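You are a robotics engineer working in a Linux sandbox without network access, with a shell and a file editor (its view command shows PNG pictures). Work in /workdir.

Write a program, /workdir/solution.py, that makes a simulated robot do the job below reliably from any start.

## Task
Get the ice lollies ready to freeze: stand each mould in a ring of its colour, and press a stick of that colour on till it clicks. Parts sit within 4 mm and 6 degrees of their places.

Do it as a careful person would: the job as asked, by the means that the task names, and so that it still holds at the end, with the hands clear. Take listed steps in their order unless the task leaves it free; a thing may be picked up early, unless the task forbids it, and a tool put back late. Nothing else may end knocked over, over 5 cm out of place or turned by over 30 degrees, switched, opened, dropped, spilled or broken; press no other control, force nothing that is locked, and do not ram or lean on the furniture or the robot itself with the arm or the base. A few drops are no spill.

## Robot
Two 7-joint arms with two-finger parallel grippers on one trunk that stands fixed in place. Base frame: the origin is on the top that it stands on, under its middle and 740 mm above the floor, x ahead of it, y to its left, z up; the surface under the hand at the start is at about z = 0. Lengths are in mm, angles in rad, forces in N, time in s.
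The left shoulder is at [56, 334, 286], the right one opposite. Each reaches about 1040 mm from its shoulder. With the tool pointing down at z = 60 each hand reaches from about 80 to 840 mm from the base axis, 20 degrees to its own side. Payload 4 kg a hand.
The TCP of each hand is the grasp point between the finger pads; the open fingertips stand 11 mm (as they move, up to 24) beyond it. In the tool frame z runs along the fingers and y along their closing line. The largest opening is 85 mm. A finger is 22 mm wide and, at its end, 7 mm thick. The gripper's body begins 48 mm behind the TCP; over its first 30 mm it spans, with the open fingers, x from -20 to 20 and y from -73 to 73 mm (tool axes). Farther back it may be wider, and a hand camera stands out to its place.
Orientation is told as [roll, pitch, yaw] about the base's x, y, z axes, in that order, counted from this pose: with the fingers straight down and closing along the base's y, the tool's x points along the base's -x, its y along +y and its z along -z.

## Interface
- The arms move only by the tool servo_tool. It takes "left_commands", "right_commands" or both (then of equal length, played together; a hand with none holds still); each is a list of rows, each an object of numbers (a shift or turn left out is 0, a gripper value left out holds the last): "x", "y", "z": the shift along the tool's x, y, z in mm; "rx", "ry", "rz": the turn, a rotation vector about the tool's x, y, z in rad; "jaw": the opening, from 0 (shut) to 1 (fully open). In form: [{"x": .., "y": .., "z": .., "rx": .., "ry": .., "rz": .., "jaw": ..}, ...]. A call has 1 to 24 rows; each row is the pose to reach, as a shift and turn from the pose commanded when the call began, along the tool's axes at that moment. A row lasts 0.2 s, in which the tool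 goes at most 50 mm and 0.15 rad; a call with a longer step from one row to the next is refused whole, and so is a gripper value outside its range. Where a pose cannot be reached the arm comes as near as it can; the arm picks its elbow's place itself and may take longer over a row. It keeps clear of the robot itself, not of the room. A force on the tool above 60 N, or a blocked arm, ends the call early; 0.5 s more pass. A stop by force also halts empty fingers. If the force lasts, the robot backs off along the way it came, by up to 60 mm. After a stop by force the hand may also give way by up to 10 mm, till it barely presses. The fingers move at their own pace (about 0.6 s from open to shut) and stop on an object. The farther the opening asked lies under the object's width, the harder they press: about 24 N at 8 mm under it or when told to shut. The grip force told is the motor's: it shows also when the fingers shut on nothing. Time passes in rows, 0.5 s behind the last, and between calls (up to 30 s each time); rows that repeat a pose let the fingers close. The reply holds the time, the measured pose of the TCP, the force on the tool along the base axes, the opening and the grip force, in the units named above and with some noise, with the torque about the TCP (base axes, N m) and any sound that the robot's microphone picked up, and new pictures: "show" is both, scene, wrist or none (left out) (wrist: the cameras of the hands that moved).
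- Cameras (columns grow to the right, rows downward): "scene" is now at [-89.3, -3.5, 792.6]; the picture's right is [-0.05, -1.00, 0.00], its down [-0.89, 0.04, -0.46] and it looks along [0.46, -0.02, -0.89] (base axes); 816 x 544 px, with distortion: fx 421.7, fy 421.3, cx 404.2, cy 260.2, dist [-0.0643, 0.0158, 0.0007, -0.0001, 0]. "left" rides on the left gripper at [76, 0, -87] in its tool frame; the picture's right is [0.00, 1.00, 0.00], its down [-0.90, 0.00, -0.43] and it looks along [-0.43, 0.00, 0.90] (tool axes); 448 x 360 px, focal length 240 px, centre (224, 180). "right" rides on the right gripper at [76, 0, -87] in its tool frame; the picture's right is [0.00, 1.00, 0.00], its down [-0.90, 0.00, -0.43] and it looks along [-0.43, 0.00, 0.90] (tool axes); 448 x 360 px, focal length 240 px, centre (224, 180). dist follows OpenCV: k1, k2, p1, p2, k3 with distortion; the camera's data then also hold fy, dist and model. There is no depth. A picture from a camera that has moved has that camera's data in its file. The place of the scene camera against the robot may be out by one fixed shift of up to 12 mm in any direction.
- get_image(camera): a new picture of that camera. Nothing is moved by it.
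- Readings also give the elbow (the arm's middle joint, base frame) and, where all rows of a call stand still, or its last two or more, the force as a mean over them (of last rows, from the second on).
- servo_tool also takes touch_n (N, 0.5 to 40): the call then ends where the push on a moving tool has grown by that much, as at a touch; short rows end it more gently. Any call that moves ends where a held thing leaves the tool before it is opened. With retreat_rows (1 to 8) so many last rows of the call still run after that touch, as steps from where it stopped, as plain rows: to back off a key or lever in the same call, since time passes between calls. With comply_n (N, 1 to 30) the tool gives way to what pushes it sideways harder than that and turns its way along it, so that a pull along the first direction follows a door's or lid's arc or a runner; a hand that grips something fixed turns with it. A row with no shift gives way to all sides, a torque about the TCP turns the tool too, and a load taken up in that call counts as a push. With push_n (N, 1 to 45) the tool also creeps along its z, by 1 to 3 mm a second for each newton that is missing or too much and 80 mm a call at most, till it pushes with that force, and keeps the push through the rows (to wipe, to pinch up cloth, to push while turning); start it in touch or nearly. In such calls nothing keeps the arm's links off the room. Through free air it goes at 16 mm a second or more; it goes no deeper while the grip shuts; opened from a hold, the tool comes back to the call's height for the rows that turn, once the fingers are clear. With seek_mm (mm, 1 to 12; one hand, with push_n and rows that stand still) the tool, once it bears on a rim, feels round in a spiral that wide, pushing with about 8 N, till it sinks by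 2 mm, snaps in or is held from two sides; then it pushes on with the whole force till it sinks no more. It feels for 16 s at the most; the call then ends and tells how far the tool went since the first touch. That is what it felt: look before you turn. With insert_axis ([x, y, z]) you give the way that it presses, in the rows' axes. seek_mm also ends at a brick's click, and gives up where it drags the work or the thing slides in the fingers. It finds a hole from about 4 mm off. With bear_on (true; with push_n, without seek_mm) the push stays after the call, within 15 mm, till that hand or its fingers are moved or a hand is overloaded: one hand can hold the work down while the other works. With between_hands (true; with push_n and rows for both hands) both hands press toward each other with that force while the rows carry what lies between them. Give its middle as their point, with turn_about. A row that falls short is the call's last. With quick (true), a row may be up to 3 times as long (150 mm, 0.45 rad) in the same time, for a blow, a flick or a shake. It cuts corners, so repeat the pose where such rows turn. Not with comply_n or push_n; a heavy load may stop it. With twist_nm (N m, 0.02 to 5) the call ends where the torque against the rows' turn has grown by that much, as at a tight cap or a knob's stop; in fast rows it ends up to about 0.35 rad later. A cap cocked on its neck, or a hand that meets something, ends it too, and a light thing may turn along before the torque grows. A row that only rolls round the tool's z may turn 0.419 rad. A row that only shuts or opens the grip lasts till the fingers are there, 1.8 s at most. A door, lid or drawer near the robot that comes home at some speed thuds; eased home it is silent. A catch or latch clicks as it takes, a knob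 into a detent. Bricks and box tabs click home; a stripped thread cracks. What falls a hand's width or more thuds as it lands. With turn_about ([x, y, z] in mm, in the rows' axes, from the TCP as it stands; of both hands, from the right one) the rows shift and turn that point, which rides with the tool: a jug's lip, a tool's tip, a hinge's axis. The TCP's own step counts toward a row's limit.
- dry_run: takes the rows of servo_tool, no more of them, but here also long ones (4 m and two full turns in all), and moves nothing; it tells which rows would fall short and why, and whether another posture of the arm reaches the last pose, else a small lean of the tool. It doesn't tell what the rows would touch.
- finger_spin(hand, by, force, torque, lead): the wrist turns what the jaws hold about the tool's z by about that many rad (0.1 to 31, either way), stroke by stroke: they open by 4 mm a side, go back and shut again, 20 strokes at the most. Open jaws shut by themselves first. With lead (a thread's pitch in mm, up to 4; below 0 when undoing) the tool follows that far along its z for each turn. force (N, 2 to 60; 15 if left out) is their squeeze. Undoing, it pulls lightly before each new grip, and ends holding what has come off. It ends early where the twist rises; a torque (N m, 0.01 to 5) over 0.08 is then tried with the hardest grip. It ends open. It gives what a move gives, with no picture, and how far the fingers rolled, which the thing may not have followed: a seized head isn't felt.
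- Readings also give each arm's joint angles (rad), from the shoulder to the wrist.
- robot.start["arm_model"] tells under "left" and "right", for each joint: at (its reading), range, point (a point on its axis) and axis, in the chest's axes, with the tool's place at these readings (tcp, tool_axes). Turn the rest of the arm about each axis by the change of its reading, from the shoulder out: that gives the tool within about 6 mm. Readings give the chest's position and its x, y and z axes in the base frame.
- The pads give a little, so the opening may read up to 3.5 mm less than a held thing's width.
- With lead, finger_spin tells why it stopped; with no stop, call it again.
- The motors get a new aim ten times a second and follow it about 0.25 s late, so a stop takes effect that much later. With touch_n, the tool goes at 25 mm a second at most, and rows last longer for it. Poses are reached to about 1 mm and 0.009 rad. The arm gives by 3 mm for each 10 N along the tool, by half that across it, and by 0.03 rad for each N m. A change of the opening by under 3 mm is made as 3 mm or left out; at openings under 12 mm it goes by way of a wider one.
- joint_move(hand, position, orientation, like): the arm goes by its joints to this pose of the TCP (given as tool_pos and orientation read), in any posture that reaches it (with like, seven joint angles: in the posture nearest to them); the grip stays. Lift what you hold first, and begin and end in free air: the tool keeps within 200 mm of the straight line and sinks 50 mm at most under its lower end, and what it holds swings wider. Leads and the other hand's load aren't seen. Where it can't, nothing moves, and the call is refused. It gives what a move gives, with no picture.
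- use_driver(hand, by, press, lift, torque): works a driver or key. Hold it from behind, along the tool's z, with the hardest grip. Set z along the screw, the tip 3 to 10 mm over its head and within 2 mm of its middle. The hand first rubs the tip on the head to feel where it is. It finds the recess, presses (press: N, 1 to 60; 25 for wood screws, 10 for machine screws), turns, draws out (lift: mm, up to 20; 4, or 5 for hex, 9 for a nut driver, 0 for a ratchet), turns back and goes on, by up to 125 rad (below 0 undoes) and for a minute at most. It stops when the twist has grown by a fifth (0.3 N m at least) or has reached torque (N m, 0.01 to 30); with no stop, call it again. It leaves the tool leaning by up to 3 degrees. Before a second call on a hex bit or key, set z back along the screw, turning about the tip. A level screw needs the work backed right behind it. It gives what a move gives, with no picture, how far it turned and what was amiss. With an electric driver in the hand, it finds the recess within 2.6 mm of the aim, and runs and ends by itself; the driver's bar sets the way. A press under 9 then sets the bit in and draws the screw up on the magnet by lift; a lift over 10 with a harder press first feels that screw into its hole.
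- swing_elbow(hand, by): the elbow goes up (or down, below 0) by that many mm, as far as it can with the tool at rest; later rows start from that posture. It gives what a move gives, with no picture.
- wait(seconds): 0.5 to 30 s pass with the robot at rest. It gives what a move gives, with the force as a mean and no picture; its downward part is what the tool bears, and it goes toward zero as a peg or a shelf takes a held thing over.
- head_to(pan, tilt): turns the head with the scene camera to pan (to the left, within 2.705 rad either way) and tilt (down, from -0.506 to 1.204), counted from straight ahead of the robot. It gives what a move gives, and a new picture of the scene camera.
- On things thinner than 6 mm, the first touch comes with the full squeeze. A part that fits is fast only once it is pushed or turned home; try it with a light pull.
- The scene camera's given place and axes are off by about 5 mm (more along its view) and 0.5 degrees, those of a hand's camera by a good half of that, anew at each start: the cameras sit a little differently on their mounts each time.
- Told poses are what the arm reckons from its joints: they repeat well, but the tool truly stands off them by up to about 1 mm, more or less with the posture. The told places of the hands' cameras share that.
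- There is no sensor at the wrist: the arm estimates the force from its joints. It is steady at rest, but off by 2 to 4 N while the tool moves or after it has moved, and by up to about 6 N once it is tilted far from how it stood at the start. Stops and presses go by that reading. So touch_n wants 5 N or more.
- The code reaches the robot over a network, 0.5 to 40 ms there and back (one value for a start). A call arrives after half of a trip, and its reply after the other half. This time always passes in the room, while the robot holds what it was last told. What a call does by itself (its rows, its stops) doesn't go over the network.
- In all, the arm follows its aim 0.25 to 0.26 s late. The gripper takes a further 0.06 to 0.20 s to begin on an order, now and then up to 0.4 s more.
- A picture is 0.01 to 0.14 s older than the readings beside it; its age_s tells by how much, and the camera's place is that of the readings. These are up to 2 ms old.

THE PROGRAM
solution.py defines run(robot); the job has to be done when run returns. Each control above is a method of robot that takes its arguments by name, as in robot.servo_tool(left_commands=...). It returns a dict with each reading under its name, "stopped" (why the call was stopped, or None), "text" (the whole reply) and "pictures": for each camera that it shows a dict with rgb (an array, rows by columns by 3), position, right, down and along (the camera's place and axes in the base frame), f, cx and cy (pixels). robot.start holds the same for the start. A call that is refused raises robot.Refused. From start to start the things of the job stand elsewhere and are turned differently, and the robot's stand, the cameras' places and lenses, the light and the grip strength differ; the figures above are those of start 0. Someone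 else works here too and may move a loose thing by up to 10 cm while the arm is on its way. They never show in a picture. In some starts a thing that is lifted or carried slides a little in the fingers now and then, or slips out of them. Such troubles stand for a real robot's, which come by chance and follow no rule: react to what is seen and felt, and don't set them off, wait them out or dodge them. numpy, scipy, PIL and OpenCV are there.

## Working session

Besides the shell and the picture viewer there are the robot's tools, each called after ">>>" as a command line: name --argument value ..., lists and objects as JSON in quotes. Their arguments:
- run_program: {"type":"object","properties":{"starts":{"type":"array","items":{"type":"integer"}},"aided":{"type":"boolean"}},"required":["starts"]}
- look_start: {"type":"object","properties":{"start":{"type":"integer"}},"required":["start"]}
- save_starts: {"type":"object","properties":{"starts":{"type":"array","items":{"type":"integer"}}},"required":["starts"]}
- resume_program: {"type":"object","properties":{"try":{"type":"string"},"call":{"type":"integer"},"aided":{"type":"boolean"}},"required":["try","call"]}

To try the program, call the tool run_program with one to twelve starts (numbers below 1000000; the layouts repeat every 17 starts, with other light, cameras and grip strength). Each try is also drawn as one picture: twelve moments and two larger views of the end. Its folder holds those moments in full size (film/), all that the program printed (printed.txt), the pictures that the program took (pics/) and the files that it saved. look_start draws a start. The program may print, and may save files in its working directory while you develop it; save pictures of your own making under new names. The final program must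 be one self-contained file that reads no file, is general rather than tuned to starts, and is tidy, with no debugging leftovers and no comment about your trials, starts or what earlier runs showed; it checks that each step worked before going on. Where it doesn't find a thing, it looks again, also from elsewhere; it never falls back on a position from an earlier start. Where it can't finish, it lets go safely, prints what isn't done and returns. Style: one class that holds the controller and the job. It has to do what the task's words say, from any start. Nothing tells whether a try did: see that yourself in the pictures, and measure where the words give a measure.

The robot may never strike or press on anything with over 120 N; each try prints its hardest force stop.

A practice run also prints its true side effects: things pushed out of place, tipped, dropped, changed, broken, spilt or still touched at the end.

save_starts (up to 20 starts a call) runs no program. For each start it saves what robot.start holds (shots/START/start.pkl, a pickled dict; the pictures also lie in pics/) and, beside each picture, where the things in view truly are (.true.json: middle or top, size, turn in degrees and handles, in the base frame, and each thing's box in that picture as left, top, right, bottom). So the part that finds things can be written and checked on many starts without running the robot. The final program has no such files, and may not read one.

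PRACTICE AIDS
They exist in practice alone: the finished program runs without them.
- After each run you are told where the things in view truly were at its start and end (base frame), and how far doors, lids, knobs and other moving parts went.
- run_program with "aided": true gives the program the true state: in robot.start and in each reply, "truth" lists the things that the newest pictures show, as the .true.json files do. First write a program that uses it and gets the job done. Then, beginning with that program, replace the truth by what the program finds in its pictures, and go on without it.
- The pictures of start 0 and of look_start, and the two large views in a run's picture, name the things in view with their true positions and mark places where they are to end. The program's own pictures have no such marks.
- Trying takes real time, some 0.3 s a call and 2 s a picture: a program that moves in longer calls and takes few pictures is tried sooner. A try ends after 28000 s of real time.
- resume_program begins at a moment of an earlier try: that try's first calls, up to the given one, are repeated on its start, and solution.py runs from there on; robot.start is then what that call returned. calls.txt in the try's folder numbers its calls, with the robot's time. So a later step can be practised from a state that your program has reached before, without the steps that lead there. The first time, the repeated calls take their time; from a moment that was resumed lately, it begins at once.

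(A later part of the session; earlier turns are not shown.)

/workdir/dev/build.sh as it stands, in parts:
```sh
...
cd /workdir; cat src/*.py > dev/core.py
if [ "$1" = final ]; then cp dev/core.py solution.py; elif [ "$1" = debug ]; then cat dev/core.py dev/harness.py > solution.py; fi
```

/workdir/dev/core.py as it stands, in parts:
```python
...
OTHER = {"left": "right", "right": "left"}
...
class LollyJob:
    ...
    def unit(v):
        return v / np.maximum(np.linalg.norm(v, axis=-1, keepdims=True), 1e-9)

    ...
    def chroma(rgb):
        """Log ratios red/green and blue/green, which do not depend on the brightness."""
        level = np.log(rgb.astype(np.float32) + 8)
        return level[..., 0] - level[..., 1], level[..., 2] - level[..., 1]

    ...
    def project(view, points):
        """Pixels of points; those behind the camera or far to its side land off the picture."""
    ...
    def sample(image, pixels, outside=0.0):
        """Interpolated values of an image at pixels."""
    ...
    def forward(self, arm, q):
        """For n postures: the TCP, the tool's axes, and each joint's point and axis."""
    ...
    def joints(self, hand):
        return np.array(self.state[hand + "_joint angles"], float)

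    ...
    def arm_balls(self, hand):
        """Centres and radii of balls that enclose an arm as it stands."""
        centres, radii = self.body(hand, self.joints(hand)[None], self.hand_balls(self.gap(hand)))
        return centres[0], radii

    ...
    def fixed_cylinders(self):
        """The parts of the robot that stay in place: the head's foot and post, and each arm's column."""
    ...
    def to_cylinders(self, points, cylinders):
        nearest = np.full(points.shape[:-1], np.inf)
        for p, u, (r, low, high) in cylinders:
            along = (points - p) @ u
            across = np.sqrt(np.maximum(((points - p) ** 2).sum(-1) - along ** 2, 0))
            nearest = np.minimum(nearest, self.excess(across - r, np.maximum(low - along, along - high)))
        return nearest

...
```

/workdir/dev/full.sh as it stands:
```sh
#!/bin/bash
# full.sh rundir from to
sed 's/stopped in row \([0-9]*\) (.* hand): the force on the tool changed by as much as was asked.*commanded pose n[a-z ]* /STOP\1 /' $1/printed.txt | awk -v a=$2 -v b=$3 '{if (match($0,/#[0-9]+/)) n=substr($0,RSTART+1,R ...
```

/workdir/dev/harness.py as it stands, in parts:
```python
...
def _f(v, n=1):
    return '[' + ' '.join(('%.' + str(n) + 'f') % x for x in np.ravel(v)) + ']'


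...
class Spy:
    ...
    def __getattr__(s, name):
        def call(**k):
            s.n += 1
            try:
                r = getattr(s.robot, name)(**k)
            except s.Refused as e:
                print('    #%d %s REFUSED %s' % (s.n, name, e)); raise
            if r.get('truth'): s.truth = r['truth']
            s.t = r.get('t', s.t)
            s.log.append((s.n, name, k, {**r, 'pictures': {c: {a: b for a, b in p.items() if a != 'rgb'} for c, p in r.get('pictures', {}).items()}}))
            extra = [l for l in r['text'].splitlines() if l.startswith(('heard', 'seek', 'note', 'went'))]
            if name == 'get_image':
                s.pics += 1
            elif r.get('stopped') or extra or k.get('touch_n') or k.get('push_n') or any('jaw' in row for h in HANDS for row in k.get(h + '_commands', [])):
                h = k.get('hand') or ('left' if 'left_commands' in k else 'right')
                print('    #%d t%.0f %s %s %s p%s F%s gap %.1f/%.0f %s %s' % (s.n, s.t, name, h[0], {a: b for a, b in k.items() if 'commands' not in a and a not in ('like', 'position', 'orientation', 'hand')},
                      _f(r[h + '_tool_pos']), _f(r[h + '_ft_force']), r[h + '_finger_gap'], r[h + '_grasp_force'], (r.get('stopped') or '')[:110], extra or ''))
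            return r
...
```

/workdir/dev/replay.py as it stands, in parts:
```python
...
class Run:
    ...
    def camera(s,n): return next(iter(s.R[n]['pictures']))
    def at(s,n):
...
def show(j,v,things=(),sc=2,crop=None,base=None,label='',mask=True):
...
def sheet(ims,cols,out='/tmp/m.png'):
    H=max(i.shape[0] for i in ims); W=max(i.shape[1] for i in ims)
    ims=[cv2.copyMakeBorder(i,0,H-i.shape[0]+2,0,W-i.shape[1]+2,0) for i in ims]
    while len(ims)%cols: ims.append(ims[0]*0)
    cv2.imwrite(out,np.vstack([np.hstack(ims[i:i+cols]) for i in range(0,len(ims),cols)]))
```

```bash
cd /workdir; grep -n "REFUSED" runs/009_start*/printed.txt | cut -c1-80 | head -20; python - <<'EOF'
import re
s=open('dev/harness.py').read()
s=s.replace("""print('    #%d %s REFUSED %s' % (s.n, name, e)); raise""","""print('    #%d %s REFUSED %s' % (s.n, name, e), k.get('hand'), _f(k.get('position', [])), _f(k.get('like', []), 2)); s.log.append((s.n, name, k, {'refused': str(e), 'pictures': {}})); raise""")
open('dev/harness.py','w').write(s)
EOF
cat > /tmp/a.py <<'EOF'
import sys; sys.path.insert(0,'dev')
from replay import *
np.set_printoptions(suppress=True,linewidth=200,precision=2)
rows=[]
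for d in ('009_start1','009_start2','009_start3','009_start4'):
    r=Run(d); j=r.j
    for n in sorted(r.R):
        if n and r.K[n][0]=='joint_move':
            k=r.K[n][1]; h=k['hand']; j.state=r.R[n]; q=j.joints(h)
            c,rad=j.arm_balls(h); cyl=j.fixed_cylinders()
            dd=[(j.to_cylinders(c[2:],[x])-rad[2:]) for x in cyl]
            oc,orad=j.arm_balls(OTHER[h]); do=(np.linalg.norm(c[:,None]-oc,axis=2)-rad[:,None]-orad).min()
            ds=(np.linalg.norm(c[9:,None]-c[:5],axis=2)-rad[9:,None]-rad[:5]).min()
            rows.append((d[-1],n,h,[round(x.min()) for x in dd],round(do),round(ds),q,np.abs(q-k['like']).max(), n+1 not in r.R))
for x in rows:
    if x[-1] or min(x[3][:3])<45 or x[4]<30 or x[7]>.1: print(*x)
print(len(rows))
EOF
python /tmp/a.py
```

```text
runs/009_start2/printed.txt:166:    #198 joint_move REFUSED it found no way ther
runs/009_start2/printed.txt:167:    #199 joint_move REFUSED it found no way ther
runs/009_start3/printed.txt:317:    #412 joint_move REFUSED it found no way ther
runs/009_start4/printed.txt:276:    #351 joint_move REFUSED it found no way ther
runs/009_start4/printed.txt:277:    #353 joint_move REFUSED it found no way ther
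runs/009_start4/printed.txt:278:    #355 joint_move REFUSED it found no way ther
runs/009_start4/printed.txt:283:    #360 joint_move REFUSED it found no way ther
runs/009_start4/printed.txt:284:    #362 joint_move REFUSED it found no way ther
runs/009_start4/printed.txt:285:    #364 joint_move REFUSED it found no way ther
runs/009_start4/printed.txt:312:    #392 joint_move REFUSED it found no way ther
runs/009_start4/printed.txt:313:    #393 joint_move REFUSED it found no way ther
runs/009_start4/printed.txt:314:    #394 joint_move REFUSED it found no way ther
runs/009_start4/printed.txt:315:    #395 joint_move REFUSED it found no way ther
1 7 left [518, 487, 290, 281, 166, 644, 580] 581 189 [-0.28 -0.01  0.16  1.45 -0.    1.6  -0.14] 0.15733231299858236 False
1 14 left [518, 487, 290, 281, 166, 644, 580] 329 189 [-0.28 -0.01  0.16  1.46  0.    1.6  -0.14] 0.15733231299858236 False
1 15 right [519, 487, 290, 645, 580, 281, 166] 534 189 [-0.17 -0.01  0.27  1.46  0.    1.6   0.01] 0.272 False
1 96 right [247, 215, 173, 72, 31, 252, 138] 28 189 [ 1.29  0.6   0.02  1.31 -0.27  1.12 -1.95] 0.022755268576349953 False
1 118 right [309, 279, 189, 36, 18, 242, 134] 24 189 [ 1.19  0.74  0.05  1.16 -0.58  1.11 -1.72] 0.02101608288811671 False
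1 180 left [518, 487, 290, 281, 166, 644, 580] 569 189 [-0.29 -0.01  0.15  1.45  0.    1.6  -1.42] 0.15 False
1 193 right [519, 487, 291, 645, 580, 281, 166] 534 187 [-0.22 -0.01  0.21  1.46  0.    1.6  -2.5 ] 0.215 False
1 325 right [405, 342, 44, 362, 290, 250, 138] 191 189 [-1.31 -0.61 -1.89  1.43  0.15  1.46  0.85] 0.00322966536122804 False
1 327 right [518, 487, 290, 644, 579, 281, 166] 533 190 [-0.59  0.   -0.15  1.45  0.    1.6   0.88] 0.15166768700141758 False
1 422 left [518, 487, 290, 281, 166, 644, 580] 493 189 [-0.24 -0.01  0.2   1.46 -0.    1.6  -2.05] 0.1953323129985824 False
1 423 right [519, 487, 291, 645, 580, 281, 166] 534 189 [-0.41  0.    0.02  1.45  0.    1.6  -0.19] 0.024332312998582406 True
2 5 left [358, 312, 284, 266, 150, 410, 387] 29 189 [ 0.62  0.37 -0.02  1.65  0.01  1.11  0.06] 0.020996760950978778 False
2 7 left [518, 487, 290, 281, 166, 644, 580] 450 190 [-0.3  -0.01  0.14  1.45 -0.    1.6   0.07] 0.136 False
2 14 left [518, 487, 290, 281, 166, 644, 580] 264 190 [-0.3  -0.    0.13  1.45  0.    1.6   0.07] 0.1343323129985824 False
2 15 right [518, 487, 290, 644, 580, 281, 166] 534 190 [-0.32 -0.    0.12  1.45 -0.    1.6   0.03] 0.124 False
2 95 left [518, 487, 290, 281, 166, 644, 580] 429 190 [-0.3  -0.01  0.14  1.45 -0.01  1.6   0.35] 0.141 False
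2 185 left [518, 487, 290, 281, 166, 644, 580] 534 189 [-0.32 -0.    0.12  1.45 -0.    1.6  -1.94] 0.122 False
2 197 right [322, 270, 226, 100, 69, 257, 142] 95 189 [ 1.06  0.53 -0.14  1.73 -1.35  0.3  -0.98] 0.01793731852114311 True
2 268 right [518, 486, 290, 644, 580, 281, 166] 534 190 [-0.3  -0.01  0.14  1.46  0.    1.59  0.9 ] 0.1393323129985824 False
2 317 left [324, 268, 125, 276, 161, 228, 153] 24 189 [ 1.36  0.2  -0.09  1.35  0.    1.45 -2.65] 0.004519628538614893 False
2 319 left [518, 487, 290, 281, 166, 644, 580] 223 187 [-0.32 -0.    0.12  1.45  0.    1.6  -2.5 ] 0.117 False
2 351 right [518, 487, 290, 644, 580, 281, 166] 534 190 [-0.33 -0.    0.11  1.45 -0.01  1.6  -0.7 ] 0.11 False
2 368 left [518, 486, 289, 281, 166, 644, 579] 561 190 [-0.27 -0.01  0.16  1.46 -0.    1.6  -0.02] 0.16233231299858236 False
2 395 right [518, 487, 290, 644, 580, 281, 166] 534 189 [-0.32 -0.    0.12  1.45 -0.    1.6  -2.26] 0.117 False
2 409 left [265, 232, 156, 242, 134, 64, 47] 27 189 [ 1.32  0.73  0.1   1.2  -0.26  1.15 -0.91] 0.04060791805104094 False
2 418 left [383, 328, 290, 272, 166, 418, 359] 274 189 [ 1.62 -0.04  0.77  1.79  0.23  1.3   1.32] 0.19214352016096536 False
2 509 left [518, 487, 291, 281, 166, 645, 580] 565 189 [-0.34  0.    0.1   1.45 -0.    1.6   2.2 ] 0.105 False
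2 541 right [418, 380, 292, 590, 558, 192, 144] 455 158 [ 0.23 -0.    0.13  2.06  0.    1.09 -1.15] 0.11922271541196086 False
2 560 right [418, 380, 293, 584, 552, 201, 154] 560 165 [ 0.3   0.02  0.16  2.04 -0.    1.08 -1.18] 0.15320970148675467 False
2 588 right [418, 379, 293, 584, 552, 200, 154] 560 165 [ 0.27  0.02  0.14  2.04 -0.    1.09 -1.18] 0.12920970148675467 False
2 591 left [424, 427, 250, 62, 32, 613, 547] 481 56 [-1.5  -0.11  0.13  2.24  0.03  1.31  0.05] 0.13752214417308872 False
2 604 right [518, 486, 290, 644, 579, 281, 166] 533 189 [-0.31 -0.01  0.12  1.46  0.    1.59 -1.36] 0.12433231299858238 True
3 7 left [518, 487, 290, 281, 166, 645, 580] 420 189 [-0.2  -0.01  0.24  1.46 -0.    1.6   0.02] 0.241 False
3 14 left [519, 487, 291, 281, 166, 645, 580] 244 189 [-0.2  -0.01  0.24  1.46  0.    1.6   0.02] 0.241 False
3 15 right [518, 487, 290, 644, 580, 281, 166] 534 189 [-0.25 -0.01  0.19  1.46 -0.01  1.6  -0.13] 0.188 False
3 85 left [518, 487, 290, 281, 166, 644, 580] 534 189 [-0.29 -0.01  0.15  1.46 -0.    1.6   0.67] 0.147 False
3 243 right [518, 486, 289, 644, 579, 281, 166] 585 189 [-0.28 -0.01  0.16  1.46  0.    1.59 -0.89] 0.161 False
3 298 right [518, 487, 288, 646, 581, 281, 166] 536 189 [ 0.1  -0.04  0.1   1.3   0.67  0.77  0.49] 0.13508542264744255 False
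3 299 right [519, 487, 291, 645, 580, 281, 166] 534 189 [-0.11 -0.01  0.32  1.46  0.01  1.6   0.55] 0.3283323129985824 False
3 394 right [525, 489, 463, 711, 678, 232, 132] 16 189 [-0.54  0.87 -0.02  1.5  -0.74  1.59  2.26] 0.020021835137634576 False
3 427 left [487, 449, 224, 276, 161, 589, 522] 441 189 [ 1.63  0.19  1.37  1.62  1.08 -0.01 -1.74] 0.2243588272560506 False
3 451 left [518, 487, 290, 281, 166, 644, 580] 534 189 [-0.24 -0.01  0.2   1.46 -0.    1.6  -0.74] 0.202 False
3 589 right [356, 293, 158, 219, 144, 281, 166] 137 156 [ 0.72 -0.02 -0.56  2.09  1.78  0.02 -0.04] 0.11972948137990885 False
3 686 right [518, 487, 290, 644, 580, 281, 166] 534 189 [-0.32 -0.01  0.12  1.45  0.    1.6   0.72] 0.119 True
4 7 left [518, 486, 289, 281, 166, 644, 579] 359 189 [-0.34 -0.01  0.1   1.46 -0.    1.59  0.38] 0.103 False
4 14 left [518, 487, 290, 281, 166, 644, 580] 215 189 [-0.33 -0.01  0.1   1.46  0.    1.6   0.38] 0.10333231299858237 False
4 16 right [518, 487, 290, 644, 580, 281, 166] 534 190 [-0.34 -0.    0.11  1.45 -0.01  1.6  -0.53] 0.106 False
4 86 left [518, 487, 290, 281, 166, 644, 580] 534 189 [-0.32 -0.    0.12  1.45  0.    1.6   0.16] 0.117 False
4 155 right [518, 487, 290, 644, 580, 281, 166] 453 190 [-0.3  -0.01  0.14  1.45  0.    1.6  -0.24] 0.136 False
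4 234 right [518, 487, 290, 644, 580, 281, 166] 586 190 [-0.29 -0.01  0.15  1.45 -0.    1.6   0.76] 0.148 False
4 254 left [518, 487, 290, 281, 166, 645, 580] 558 189 [-0.3  -0.    0.14  1.45 -0.    1.6   1.77] 0.141 False
4 346 right [519, 487, 290, 644, 580, 281, 166] 600 189 [-0.33 -0.    0.1   1.45  0.    1.6   2.22] 0.10333231299858237 False
4 350 left [286, 245, 110, 259, 144, 163, 86] 98 189 [ 0.25  0.5  -1.26  1.72 -0.29  0.87  2.05] 0.021433234382566557 True
4 352 left [436, 384, 51, 264, 148, 304, 201] 108 189 [ 0.29  0.43 -1.58  1.64 -0.35  0.65  1.84] 0.025149851573849802 True
4 354 left [506, 446, 12, 267, 150, 399, 289] 154 189 [ 0.31  0.38 -1.72  1.59 -0.43  0.56  1.79] 0.021491839830508563 True
4 358 left [518, 487, 290, 281, 166, 644, 580] 534 189 [-0.6   0.01 -0.16  1.45 -0.    1.6   1.8 ] 0.1626676870014176 False
4 359 right [499, 469, 237, 630, 554, 271, 155] 441 189 [-0.2  -0.28 -0.48  1.26 -0.01  1.27  2.04] 0.010259794528031274 True
4 361 right [491, 460, 209, 575, 467, 264, 147] 255 189 [-0.13 -0.41 -0.8   1.15  0.02  1.12  1.92] 0.053303641853752734 True
4 363 right [484, 451, 180, 555, 442, 258, 143] 182 189 [-0.12 -0.49 -0.92  1.1  -0.04  1.03  1.91] 0.0023124178372884788 True
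4 391 left [518, 487, 290, 281, 166, 644, 580] 182 189 [-0.3  -0.01  0.14  1.46  0.    1.6  -0.46] 0.1383323129985824 True
4 481 right [460, 420, 382, 593, 577, 252, 139] 12 188 [-0.12  0.59  0.06  1.82 -0.92  1.13 -0.81] 0.009912410218377882 False
4 513 left [519, 487, 291, 281, 166, 645, 580] 506 189 [-0.26 -0.    0.18  1.46  0.    1.6   1.33] 0.17933231299858238 False
4 587 right [467, 454, 293, 647, 582, 117, 84] 507 94 [-0.9   0.02  0.14  2.12 -0.01  1.3   0.  ] 0.13312249138864624 False
4 600 left [518, 487, 290, 281, 166, 645, 580] 539 189 [-0.3  -0.    0.14  1.45  0.    1.6   1.51] 0.138 False
4 601 right [518, 487, 290, 644, 579, 281, 166] 534 190 [-0.56  0.   -0.13  1.45  0.    1.6   0.  ] 0.126 True
508
```

```bash
cd /workdir; cat > /tmp/a.py <<'EOF'
import sys; sys.path.insert(0,'dev')
from replay import *
np.set_printoptions(suppress=True,linewidth=200,precision=2)
r=Run('009_start4'); j=r.j
for h,q in (('right',[-0.11,-0.56,-1.05,1.05,-0.05,0.93,1.88]),('right',[-0.12,-0.49,-0.92,1.1,-0.04,1.03,1.91]),('left',[0.33,0.33,-1.87,1.54,-0.5,0.47,1.74])):
    p,R,P,_=j.forward(j.arms[h],np.array([q])); print(h,p,R[0,:,2],P[0,[3,5]].round())
for n in (391,):
    print(r.R[n]['text'])
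c=[]
for d in ('009_start1','009_start2','009_start3','009_start4'):
    r=Run(d)
    for n in r.views:
        cam=r.camera(n)
        if cam=='scene': continue
        pic=r.R[n]['pictures'][cam]; v=np.array([-70,0,680])-pic['position']; x,y,z=[v@pic[k] for k in('right','down','along')]
        if z>0 and abs(x/z)<.9 and abs(y/z)<.75: c.append((np.linalg.norm(v),d,n,x/z,y/z))
c.sort(); print(c[:12]); ims=[]
for _,d,n,*_ in c[:6]:
    r=Run(d); j,v,T=r.at(n); P=np.array([p+s*u for p,u,(rr,a,b) in j.fixed_cylinders() for s in np.linspace(a,b,20)]+[r.start['pictures']['scene']['position']])
    ims.append(show(j,v,[P],1.3,label=d+' %d'%n,mask=False))
if ims: sheet(ims,3)
EOF
python /tmp/a.py; dev/full.sh runs/009_start4 386 397;  dev/full.sh runs/009_start2 194 204
```

```text
right [[ 87.61 153.44 806.15]] [ 0.65  0.75 -0.11] [[-168. -314.  639.]
 [-115.  -78.  841.]]
right [[196.58  90.78 784.04]] [ 0.76  0.61 -0.24] [[-142. -314.  655.]
 [ -37.  -98.  858.]]
left [[-240.74 -129.49  666.41]] [-0.8  -0.57 -0.2 ] [[188. 300. 686.]
 [  6.  47. 727.]]
t: 580.5
left_tool_pos: [368.5, 472.4, 436.6]
left_orientation: [0.042, 0.084, -2.241]
left_ft_force: [1.1, 0.5, 0.9]
left_torque: [-0.28, 0.08, -0.2]
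left_finger_gap: 24.1
left_grasp_force: 0.2
left_joint angles: [-0.298, -0.007, 0.138, 1.456, 0.0, 1.597, -0.463]
left_elbow: [56.0, 335.1, 706.9]
right_tool_pos: [197.0, 90.2, 781.6]
right_orientation: [1.251, -0.684, -0.691]
right_ft_force: [-1.9, -0.1, 0.3]
right_torque: [0.03, 0.08, -0.07]
right_finger_gap: 36.0
right_grasp_force: 0.1
right_joint angles: [-0.122, -0.492, -0.92, 1.105, -0.04, 1.031, 1.913]
right_elbow: [-143.0, -313.0, 654.0]
chest position: [0.0, -0.1, 285.8]
chest axes: [[1.0, 0.0001, 0.0], [-0.0001, 1.0, 0.0], [0.0, 0.0, 1.0]]
head pan, tilt: [0.195, 1.122]
[]
    #386 t569 servo_tool l {'touch_n': 6.0} p[134.9 -226.3 37.6] F[0.0 0.5 1.0] gap 6.3/42  
    #387 t570 servo_tool l {} p[134.8 -226.3 36.2] F[-0.2 -0.2 0.5] gap 24.1/0  
== #388 t572 take 
  pick right handle b45 gap 36 roll -0.25 cl 0.9 cost 55.2 orange stick p[136 97 23] u[-1.00 -0.00 0.03] q0.76 g1.2 f3 ERR [-12.4 -10.9 -0.0] 90.2deg
    #389 t575 servo_tool r {} p[197.1 90.2 781.5] F[-1.7 -0.2 0.3] gap 36.0/0  
    #392 joint_move REFUSED it found no way there; nothing moved
    #393 joint_move REFUSED it found no way there; nothing moved
    #394 joint_move REFUSED it found no way there; nothing moved
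    #395 joint_move REFUSED it found no way there; nothing moved
take: joint_move was refused: it found no way there; nothing moved
== #395 t580 take 
  pick right handle b72 gap 24 roll -0.25 cl 1.5 cost 70.7 orange stick p[136 97 23] u[-1.00 -0.00 0.03] q0.76 g1.2 f4 ERR [-12.4 -10.9 -0.0] 90.2deg
    #396 t583 servo_tool r {} p[197.0 90.2 781.5] F[-1.8 -0.3 0.3] gap 24.1/0  
== #194 t282 place 
  #195 inhand true-est dp[-9.7 -11.9 5.1] du[-50.2 -57.3 28.9]
    #198 joint_move REFUSED it found no way there; nothing moved
    #199 joint_move REFUSED it found no way there; nothing moved
    #204 t297 servo_tool r {'touch_n': 6.0} p[171.8 222.1 34.1] F[-1.0 2.4 0.6] gap 14.0/33  
```

```bash
cd /workdir; cat > /tmp/a.py <<'EOF'
import sys; sys.path.insert(0,'dev')
from replay import *
np.set_printoptions(suppress=True,linewidth=200,precision=2)
r=Run('009_start4'); ims=[]
for n in sorted(r.R):
    if 296<=n<=325 and 'right_tool_pos' in r.R[n]:
        x=r.R[n]; print(n,r.K[n][0],x['right_tool_pos'],x['right_orientation'],x['right_finger_gap'],x['right_ft_force'],[(t['centre'],t['tilt']) for t in x.get('truth',[]) if t['name']=='orange lolly stick'])
for n in r.views:
    if 296<=n<=325:
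        print(n,r.camera(n),[(t['centre'],t['tilt'],t['yaw']) for t in r.R[n]['truth'] if t['name']=='orange lolly stick'])
        if n in(296,307,310): j,v,T=r.at(n); ims.append(show(j,v,[],1.3,label='%d'%n,mask=False))
sheet(ims,3)
EOF
python /tmp/a.py
```

```text
298 joint_move [239.7, 239.3, 196.9] [0.0, -0.506, 0.309] 13.5 [-0.9, -0.3, -0.3] [([277.0, 251.0, 185.0], 91), ([144.0, 41.0, 23.0], 90)]
299 joint_move [271.3, 321.7, 181.6] [-0.002, -0.576, 0.787] 13.5 [-0.6, 0.0, 0.3] [([300.0, 350.0, 173.0], 95), ([144.0, 41.0, 23.0], 90)]
300 servo_tool [272.1, 321.7, 101.3] [-0.002, -0.576, 0.787] 13.5 [0.1, -1.0, 1.2] [([301.0, 349.0, 93.0], 95), ([144.0, 41.0, 23.0], 90)]
301 servo_tool [271.6, 321.9, 32.6] [-0.002, -0.576, 0.787] 13.5 [-1.2, -1.0, 1.0] [([300.0, 350.0, 24.0], 95), ([144.0, 41.0, 23.0], 90)]
302 servo_tool [271.6, 322.0, 32.6] [-0.002, -0.577, 0.785] 13.5 [-1.7, -2.4, 3.6] [([300.0, 350.0, 24.0], 95), ([144.0, 41.0, 23.0], 90)]
303 servo_tool [271.3, 321.9, 30.6] [-0.002, -0.577, 0.785] 36.0 [-1.2, -0.6, -0.1] [([296.0, 346.0, 27.0], 112), ([144.0, 41.0, 23.0], 90)]
304 servo_tool [271.4, 321.2, 157.5] [-0.002, -0.577, 0.785] 36.0 [-1.3, -0.1, 1.6] [([296.0, 345.0, 154.0], 112), ([144.0, 41.0, 23.0], 90)]
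305 servo_tool [271.3, 321.3, 157.2] [-0.002, -0.577, 0.785] 36.0 [-1.2, -0.1, 1.7] [([296.0, 345.0, 154.0], 112), ([144.0, 41.0, 23.0], 90)]
306 joint_move [271.3, 321.2, 157.1] [-0.002, -0.577, 0.785] 36.0 [-1.0, -0.1, 1.7] [([296.0, 345.0, 154.0], 112), ([144.0, 41.0, 23.0], 90)]
308 servo_tool [271.3, 321.4, 157.3] [-0.002, -0.577, 0.785] 36.0 [-1.1, -0.1, 1.6] [([296.0, 345.0, 154.0], 112), ([144.0, 41.0, 23.0], 90)]
309 servo_tool [271.3, 321.4, 157.3] [-0.002, -0.577, 0.785] 36.0 [-1.0, -0.1, 1.7] [([296.0, 345.0, 154.0], 112), ([144.0, 41.0, 23.0], 90)]
311 servo_tool [271.3, 321.3, 157.2] [-0.002, -0.577, 0.785] 36.0 [-1.1, 0.0, 1.6] [([296.0, 345.0, 154.0], 112), ([144.0, 41.0, 23.0], 90)]
312 servo_tool [271.3, 321.3, 157.2] [-0.002, -0.577, 0.785] 36.0 [-1.2, -0.1, 1.7] [([296.0, 345.0, 154.0], 112), ([144.0, 41.0, 23.0], 90)]
313 servo_tool [271.3, 321.3, 157.2] [-0.002, -0.577, 0.785] 36.0 [-1.2, 0.0, 1.6] [([296.0, 345.0, 154.0], 112), ([144.0, 41.0, 23.0], 90)]
314 servo_tool [271.3, 321.3, 157.2] [-0.002, -0.577, 0.785] 36.0 [-1.2, 0.0, 1.7] [([296.0, 345.0, 154.0], 112), ([144.0, 41.0, 23.0], 90)]
319 joint_move [271.4, 321.3, 157.2] [-0.002, -0.577, 0.785] 36.0 [-1.0, -0.1, 1.7] [([296.0, 345.0, 154.0], 112), ([144.0, 41.0, 23.0], 90)]
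320 servo_tool [271.3, 321.4, 157.3] [-0.002, -0.577, 0.785] 36.0 [-1.1, 0.0, 1.7] [([296.0, 345.0, 154.0], 112), ([144.0, 41.0, 23.0], 90)]
321 servo_tool [271.3, 321.3, 157.2] [-0.002, -0.577, 0.785] 36.0 [-1.1, 0.0, 1.7] [([296.0, 345.0, 154.0], 112), ([144.0, 41.0, 23.0], 90)]
322 servo_tool [271.3, 321.3, 157.2] [-0.002, -0.577, 0.785] 36.0 [-1.1, -0.1, 1.7] [([296.0, 345.0, 154.0], 112), ([144.0, 41.0, 23.0], 90)]
323 servo_tool [271.3, 321.3, 157.2] [-0.002, -0.577, 0.785] 36.0 [-1.2, -0.1, 1.7] [([296.0, 345.0, 154.0], 112), ([144.0, 41.0, 23.0], 90)]
324 joint_move [470.4, 130.1, 249.5] [0.0, -0.003, -0.52] 36.0 [-0.8, 0.6, 1.3] [([445.0, 227.0, 27.0], 118), ([144.0, 41.0, 23.0], 90)]
296 right [([144.0, 154.0, 174.0], 90, 92.0), ([144.0, 41.0, 23.0], 90, 19.0)]
297 scene [([144.0, 154.0, 174.0], 90, 92.0), ([144.0, 41.0, 23.0], 90, 19.0)]
307 left [([296.0, 345.0, 154.0], 112, -163.0), ([144.0, 41.0, 23.0], 90, 19.0)]
310 left [([296.0, 345.0, 154.0], 112, -163.0), ([144.0, 41.0, 23.0], 90, 19.0)]
315 left [([296.0, 345.0, 154.0], 112, -163.0), ([144.0, 41.0, 23.0], 90, 19.0)]
316 left [([296.0, 345.0, 154.0], 112, -163.0), ([144.0, 41.0, 23.0], 90, 19.0)]
317 left [([296.0, 345.0, 154.0], 112, -163.0), ([144.0, 41.0, 23.0], 90, 19.0)]
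318 left [([296.0, 345.0, 154.0], 112, -163.0), ([144.0, 41.0, 23.0], 90, 19.0)]
325 right [([445.0, 227.0, 27.0], 118, -128.0), ([144.0, 41.0, 23.0], 90, 19.0)]
```

View /tmp/m.png

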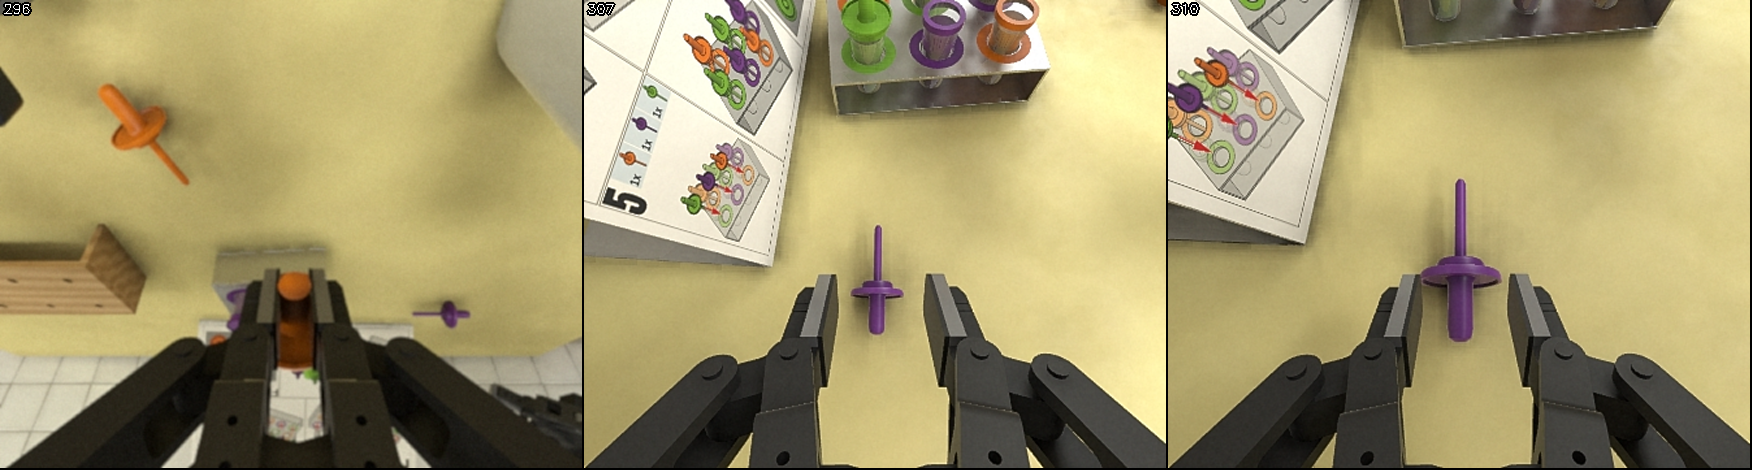

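```bash
cd /workdir; cat > /tmp/a.py <<'EOF'
import sys; sys.path.insert(0,'dev')
from replay import *
# rectify the picture onto the plane through the thing's axis that faces the camera
ims=[]
for d,n in (('009_start2',235),('009_start1',284),('009_start1',241),('009_start3',142)):
    r=Run(d); j,v,T=r.at(n); t=j.load.thing
    side=j.unit(np.cross(t.u,v.eye-t.p)); S=np.arange(-85,42,.125); X=np.arange(-27,27,.125)
    P=t.p+S[::-1,None,None]*t.u+X[None,:,None]*side
    im=j.sample(v.rgb,j.project(v,P))[:,:,::-1].astype(np.uint8).copy()
    im=np.clip(255*(im/255.)**.7,0,255).astype(np.uint8)
    for s in range(-80,41,5): y=int((42-s)*8); cv2.line(im,(0,y),(18 if s%10==0 else 8,y),(0,0,255)); s%10==0 and cv2.putText(im,str(s),(20,y+4),0,.4,(0,0,255))
    for s in range(-80,41,5):
        for x in range(-25,26,5): cv2.circle(im,(int((x+27)*8),int((42-s)*8)),1,(255,0,0),-1)
    ims.append(im)
sheet(ims,4)
EOF
python /tmp/a.py
```

```text
(no output)
```

View /tmp/m.png

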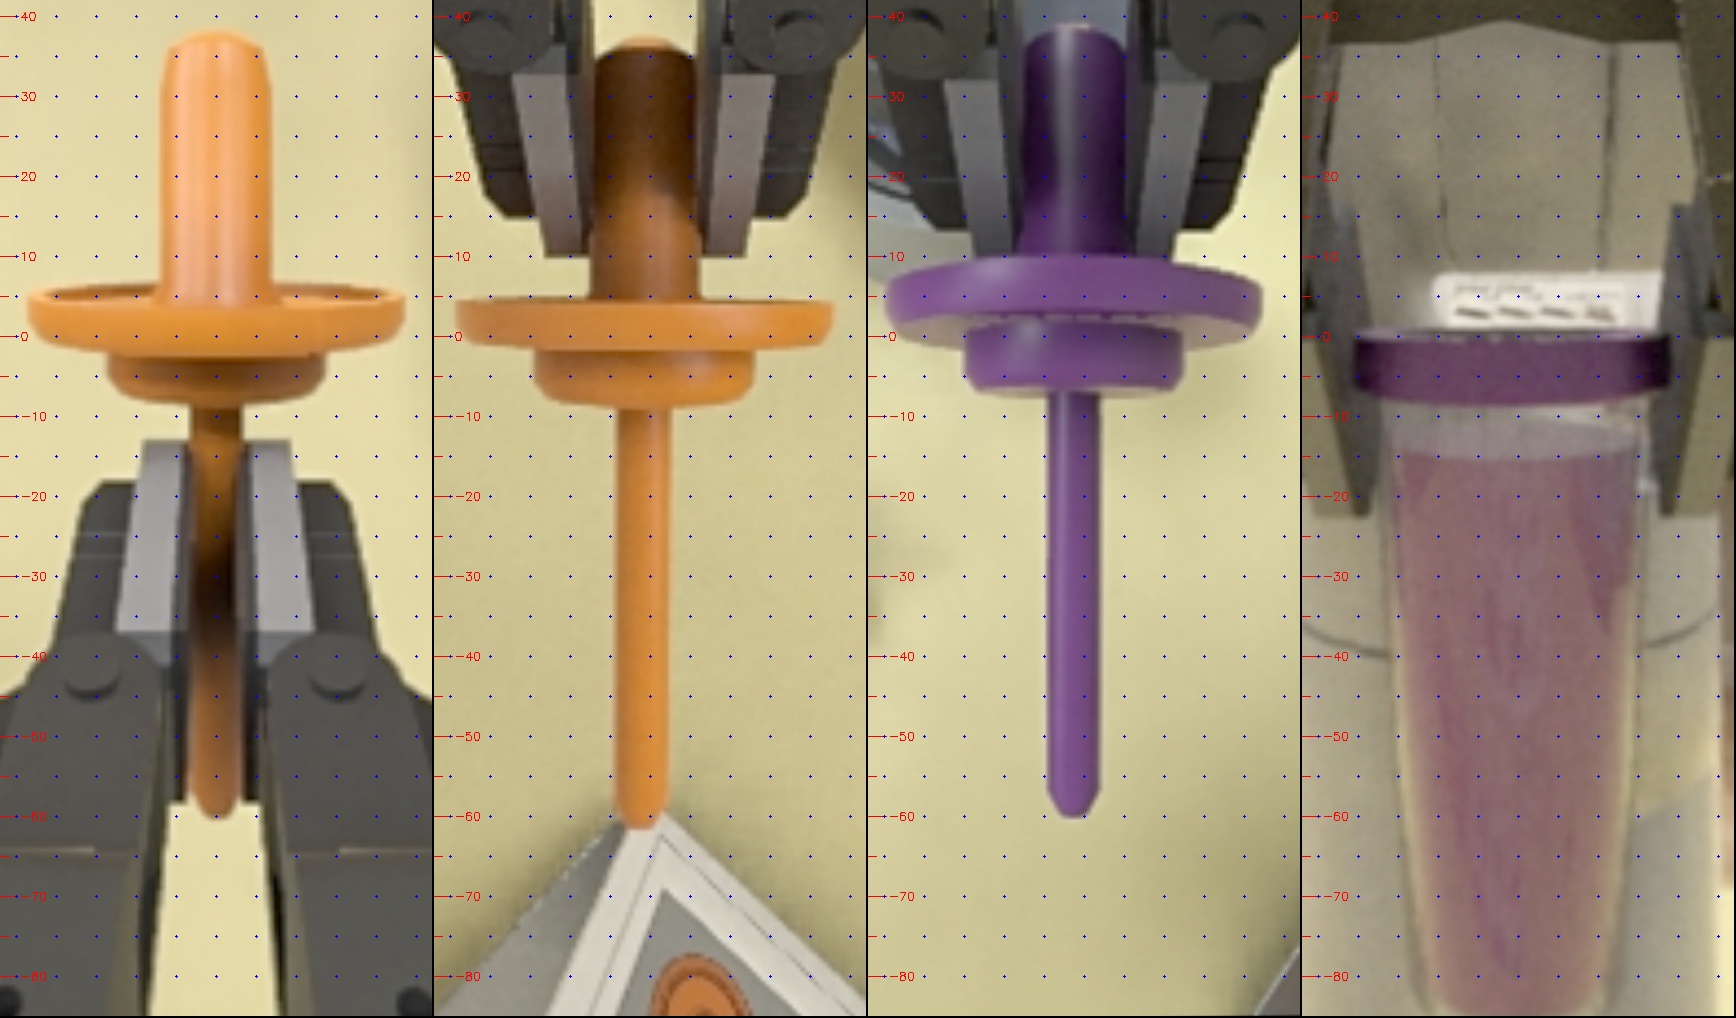

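```bash
cd /workdir; cat > /tmp/a.py <<'EOF'
import sys; sys.path.insert(0,'dev')
from replay import *
ims=[]
for d,n in (('009_start1',164),('009_start2',17),('009_start3',168),('009_start4',325),('009_start2',194)):
    r=Run(d); n=min(r.views,key=lambda k:abs(k-n)); j,v,T=r.at(n)
    red,blue=j.chroma(v.rgb); red-=j.balance[v.camera][0]; blue-=j.balance[v.camera][1]
    if v.camera=='scene': crop=(slice(100,400),slice(260,633))
    else: crop=(slice(None),slice(None))
    wood=np.clip(np.minimum(red/0.12,(0.36-red+0.5*blue)/0.12),0,1)*(blue<.3)
    g=np.clip((-red-.1*blue)/.38,0,1); p=np.clip(np.minimum((red+.03)/.3,blue/.85),0,1); o=np.clip(np.minimum((red-.1)/.3,(red-.6*blue-.1)/.6),0,1)
    for im in (v.rgb[:,:,::-1],np.dstack([(red+.1)/.5*255]*3),np.dstack([wood*255]*3),np.dstack([p,g,o])*255):
        ims.append(cv2.resize(im[crop].clip(0,255).astype(np.uint8),(448,360)))
sheet(ims,4)
EOF
python /tmp/a.py
```

```text
(no output)
```

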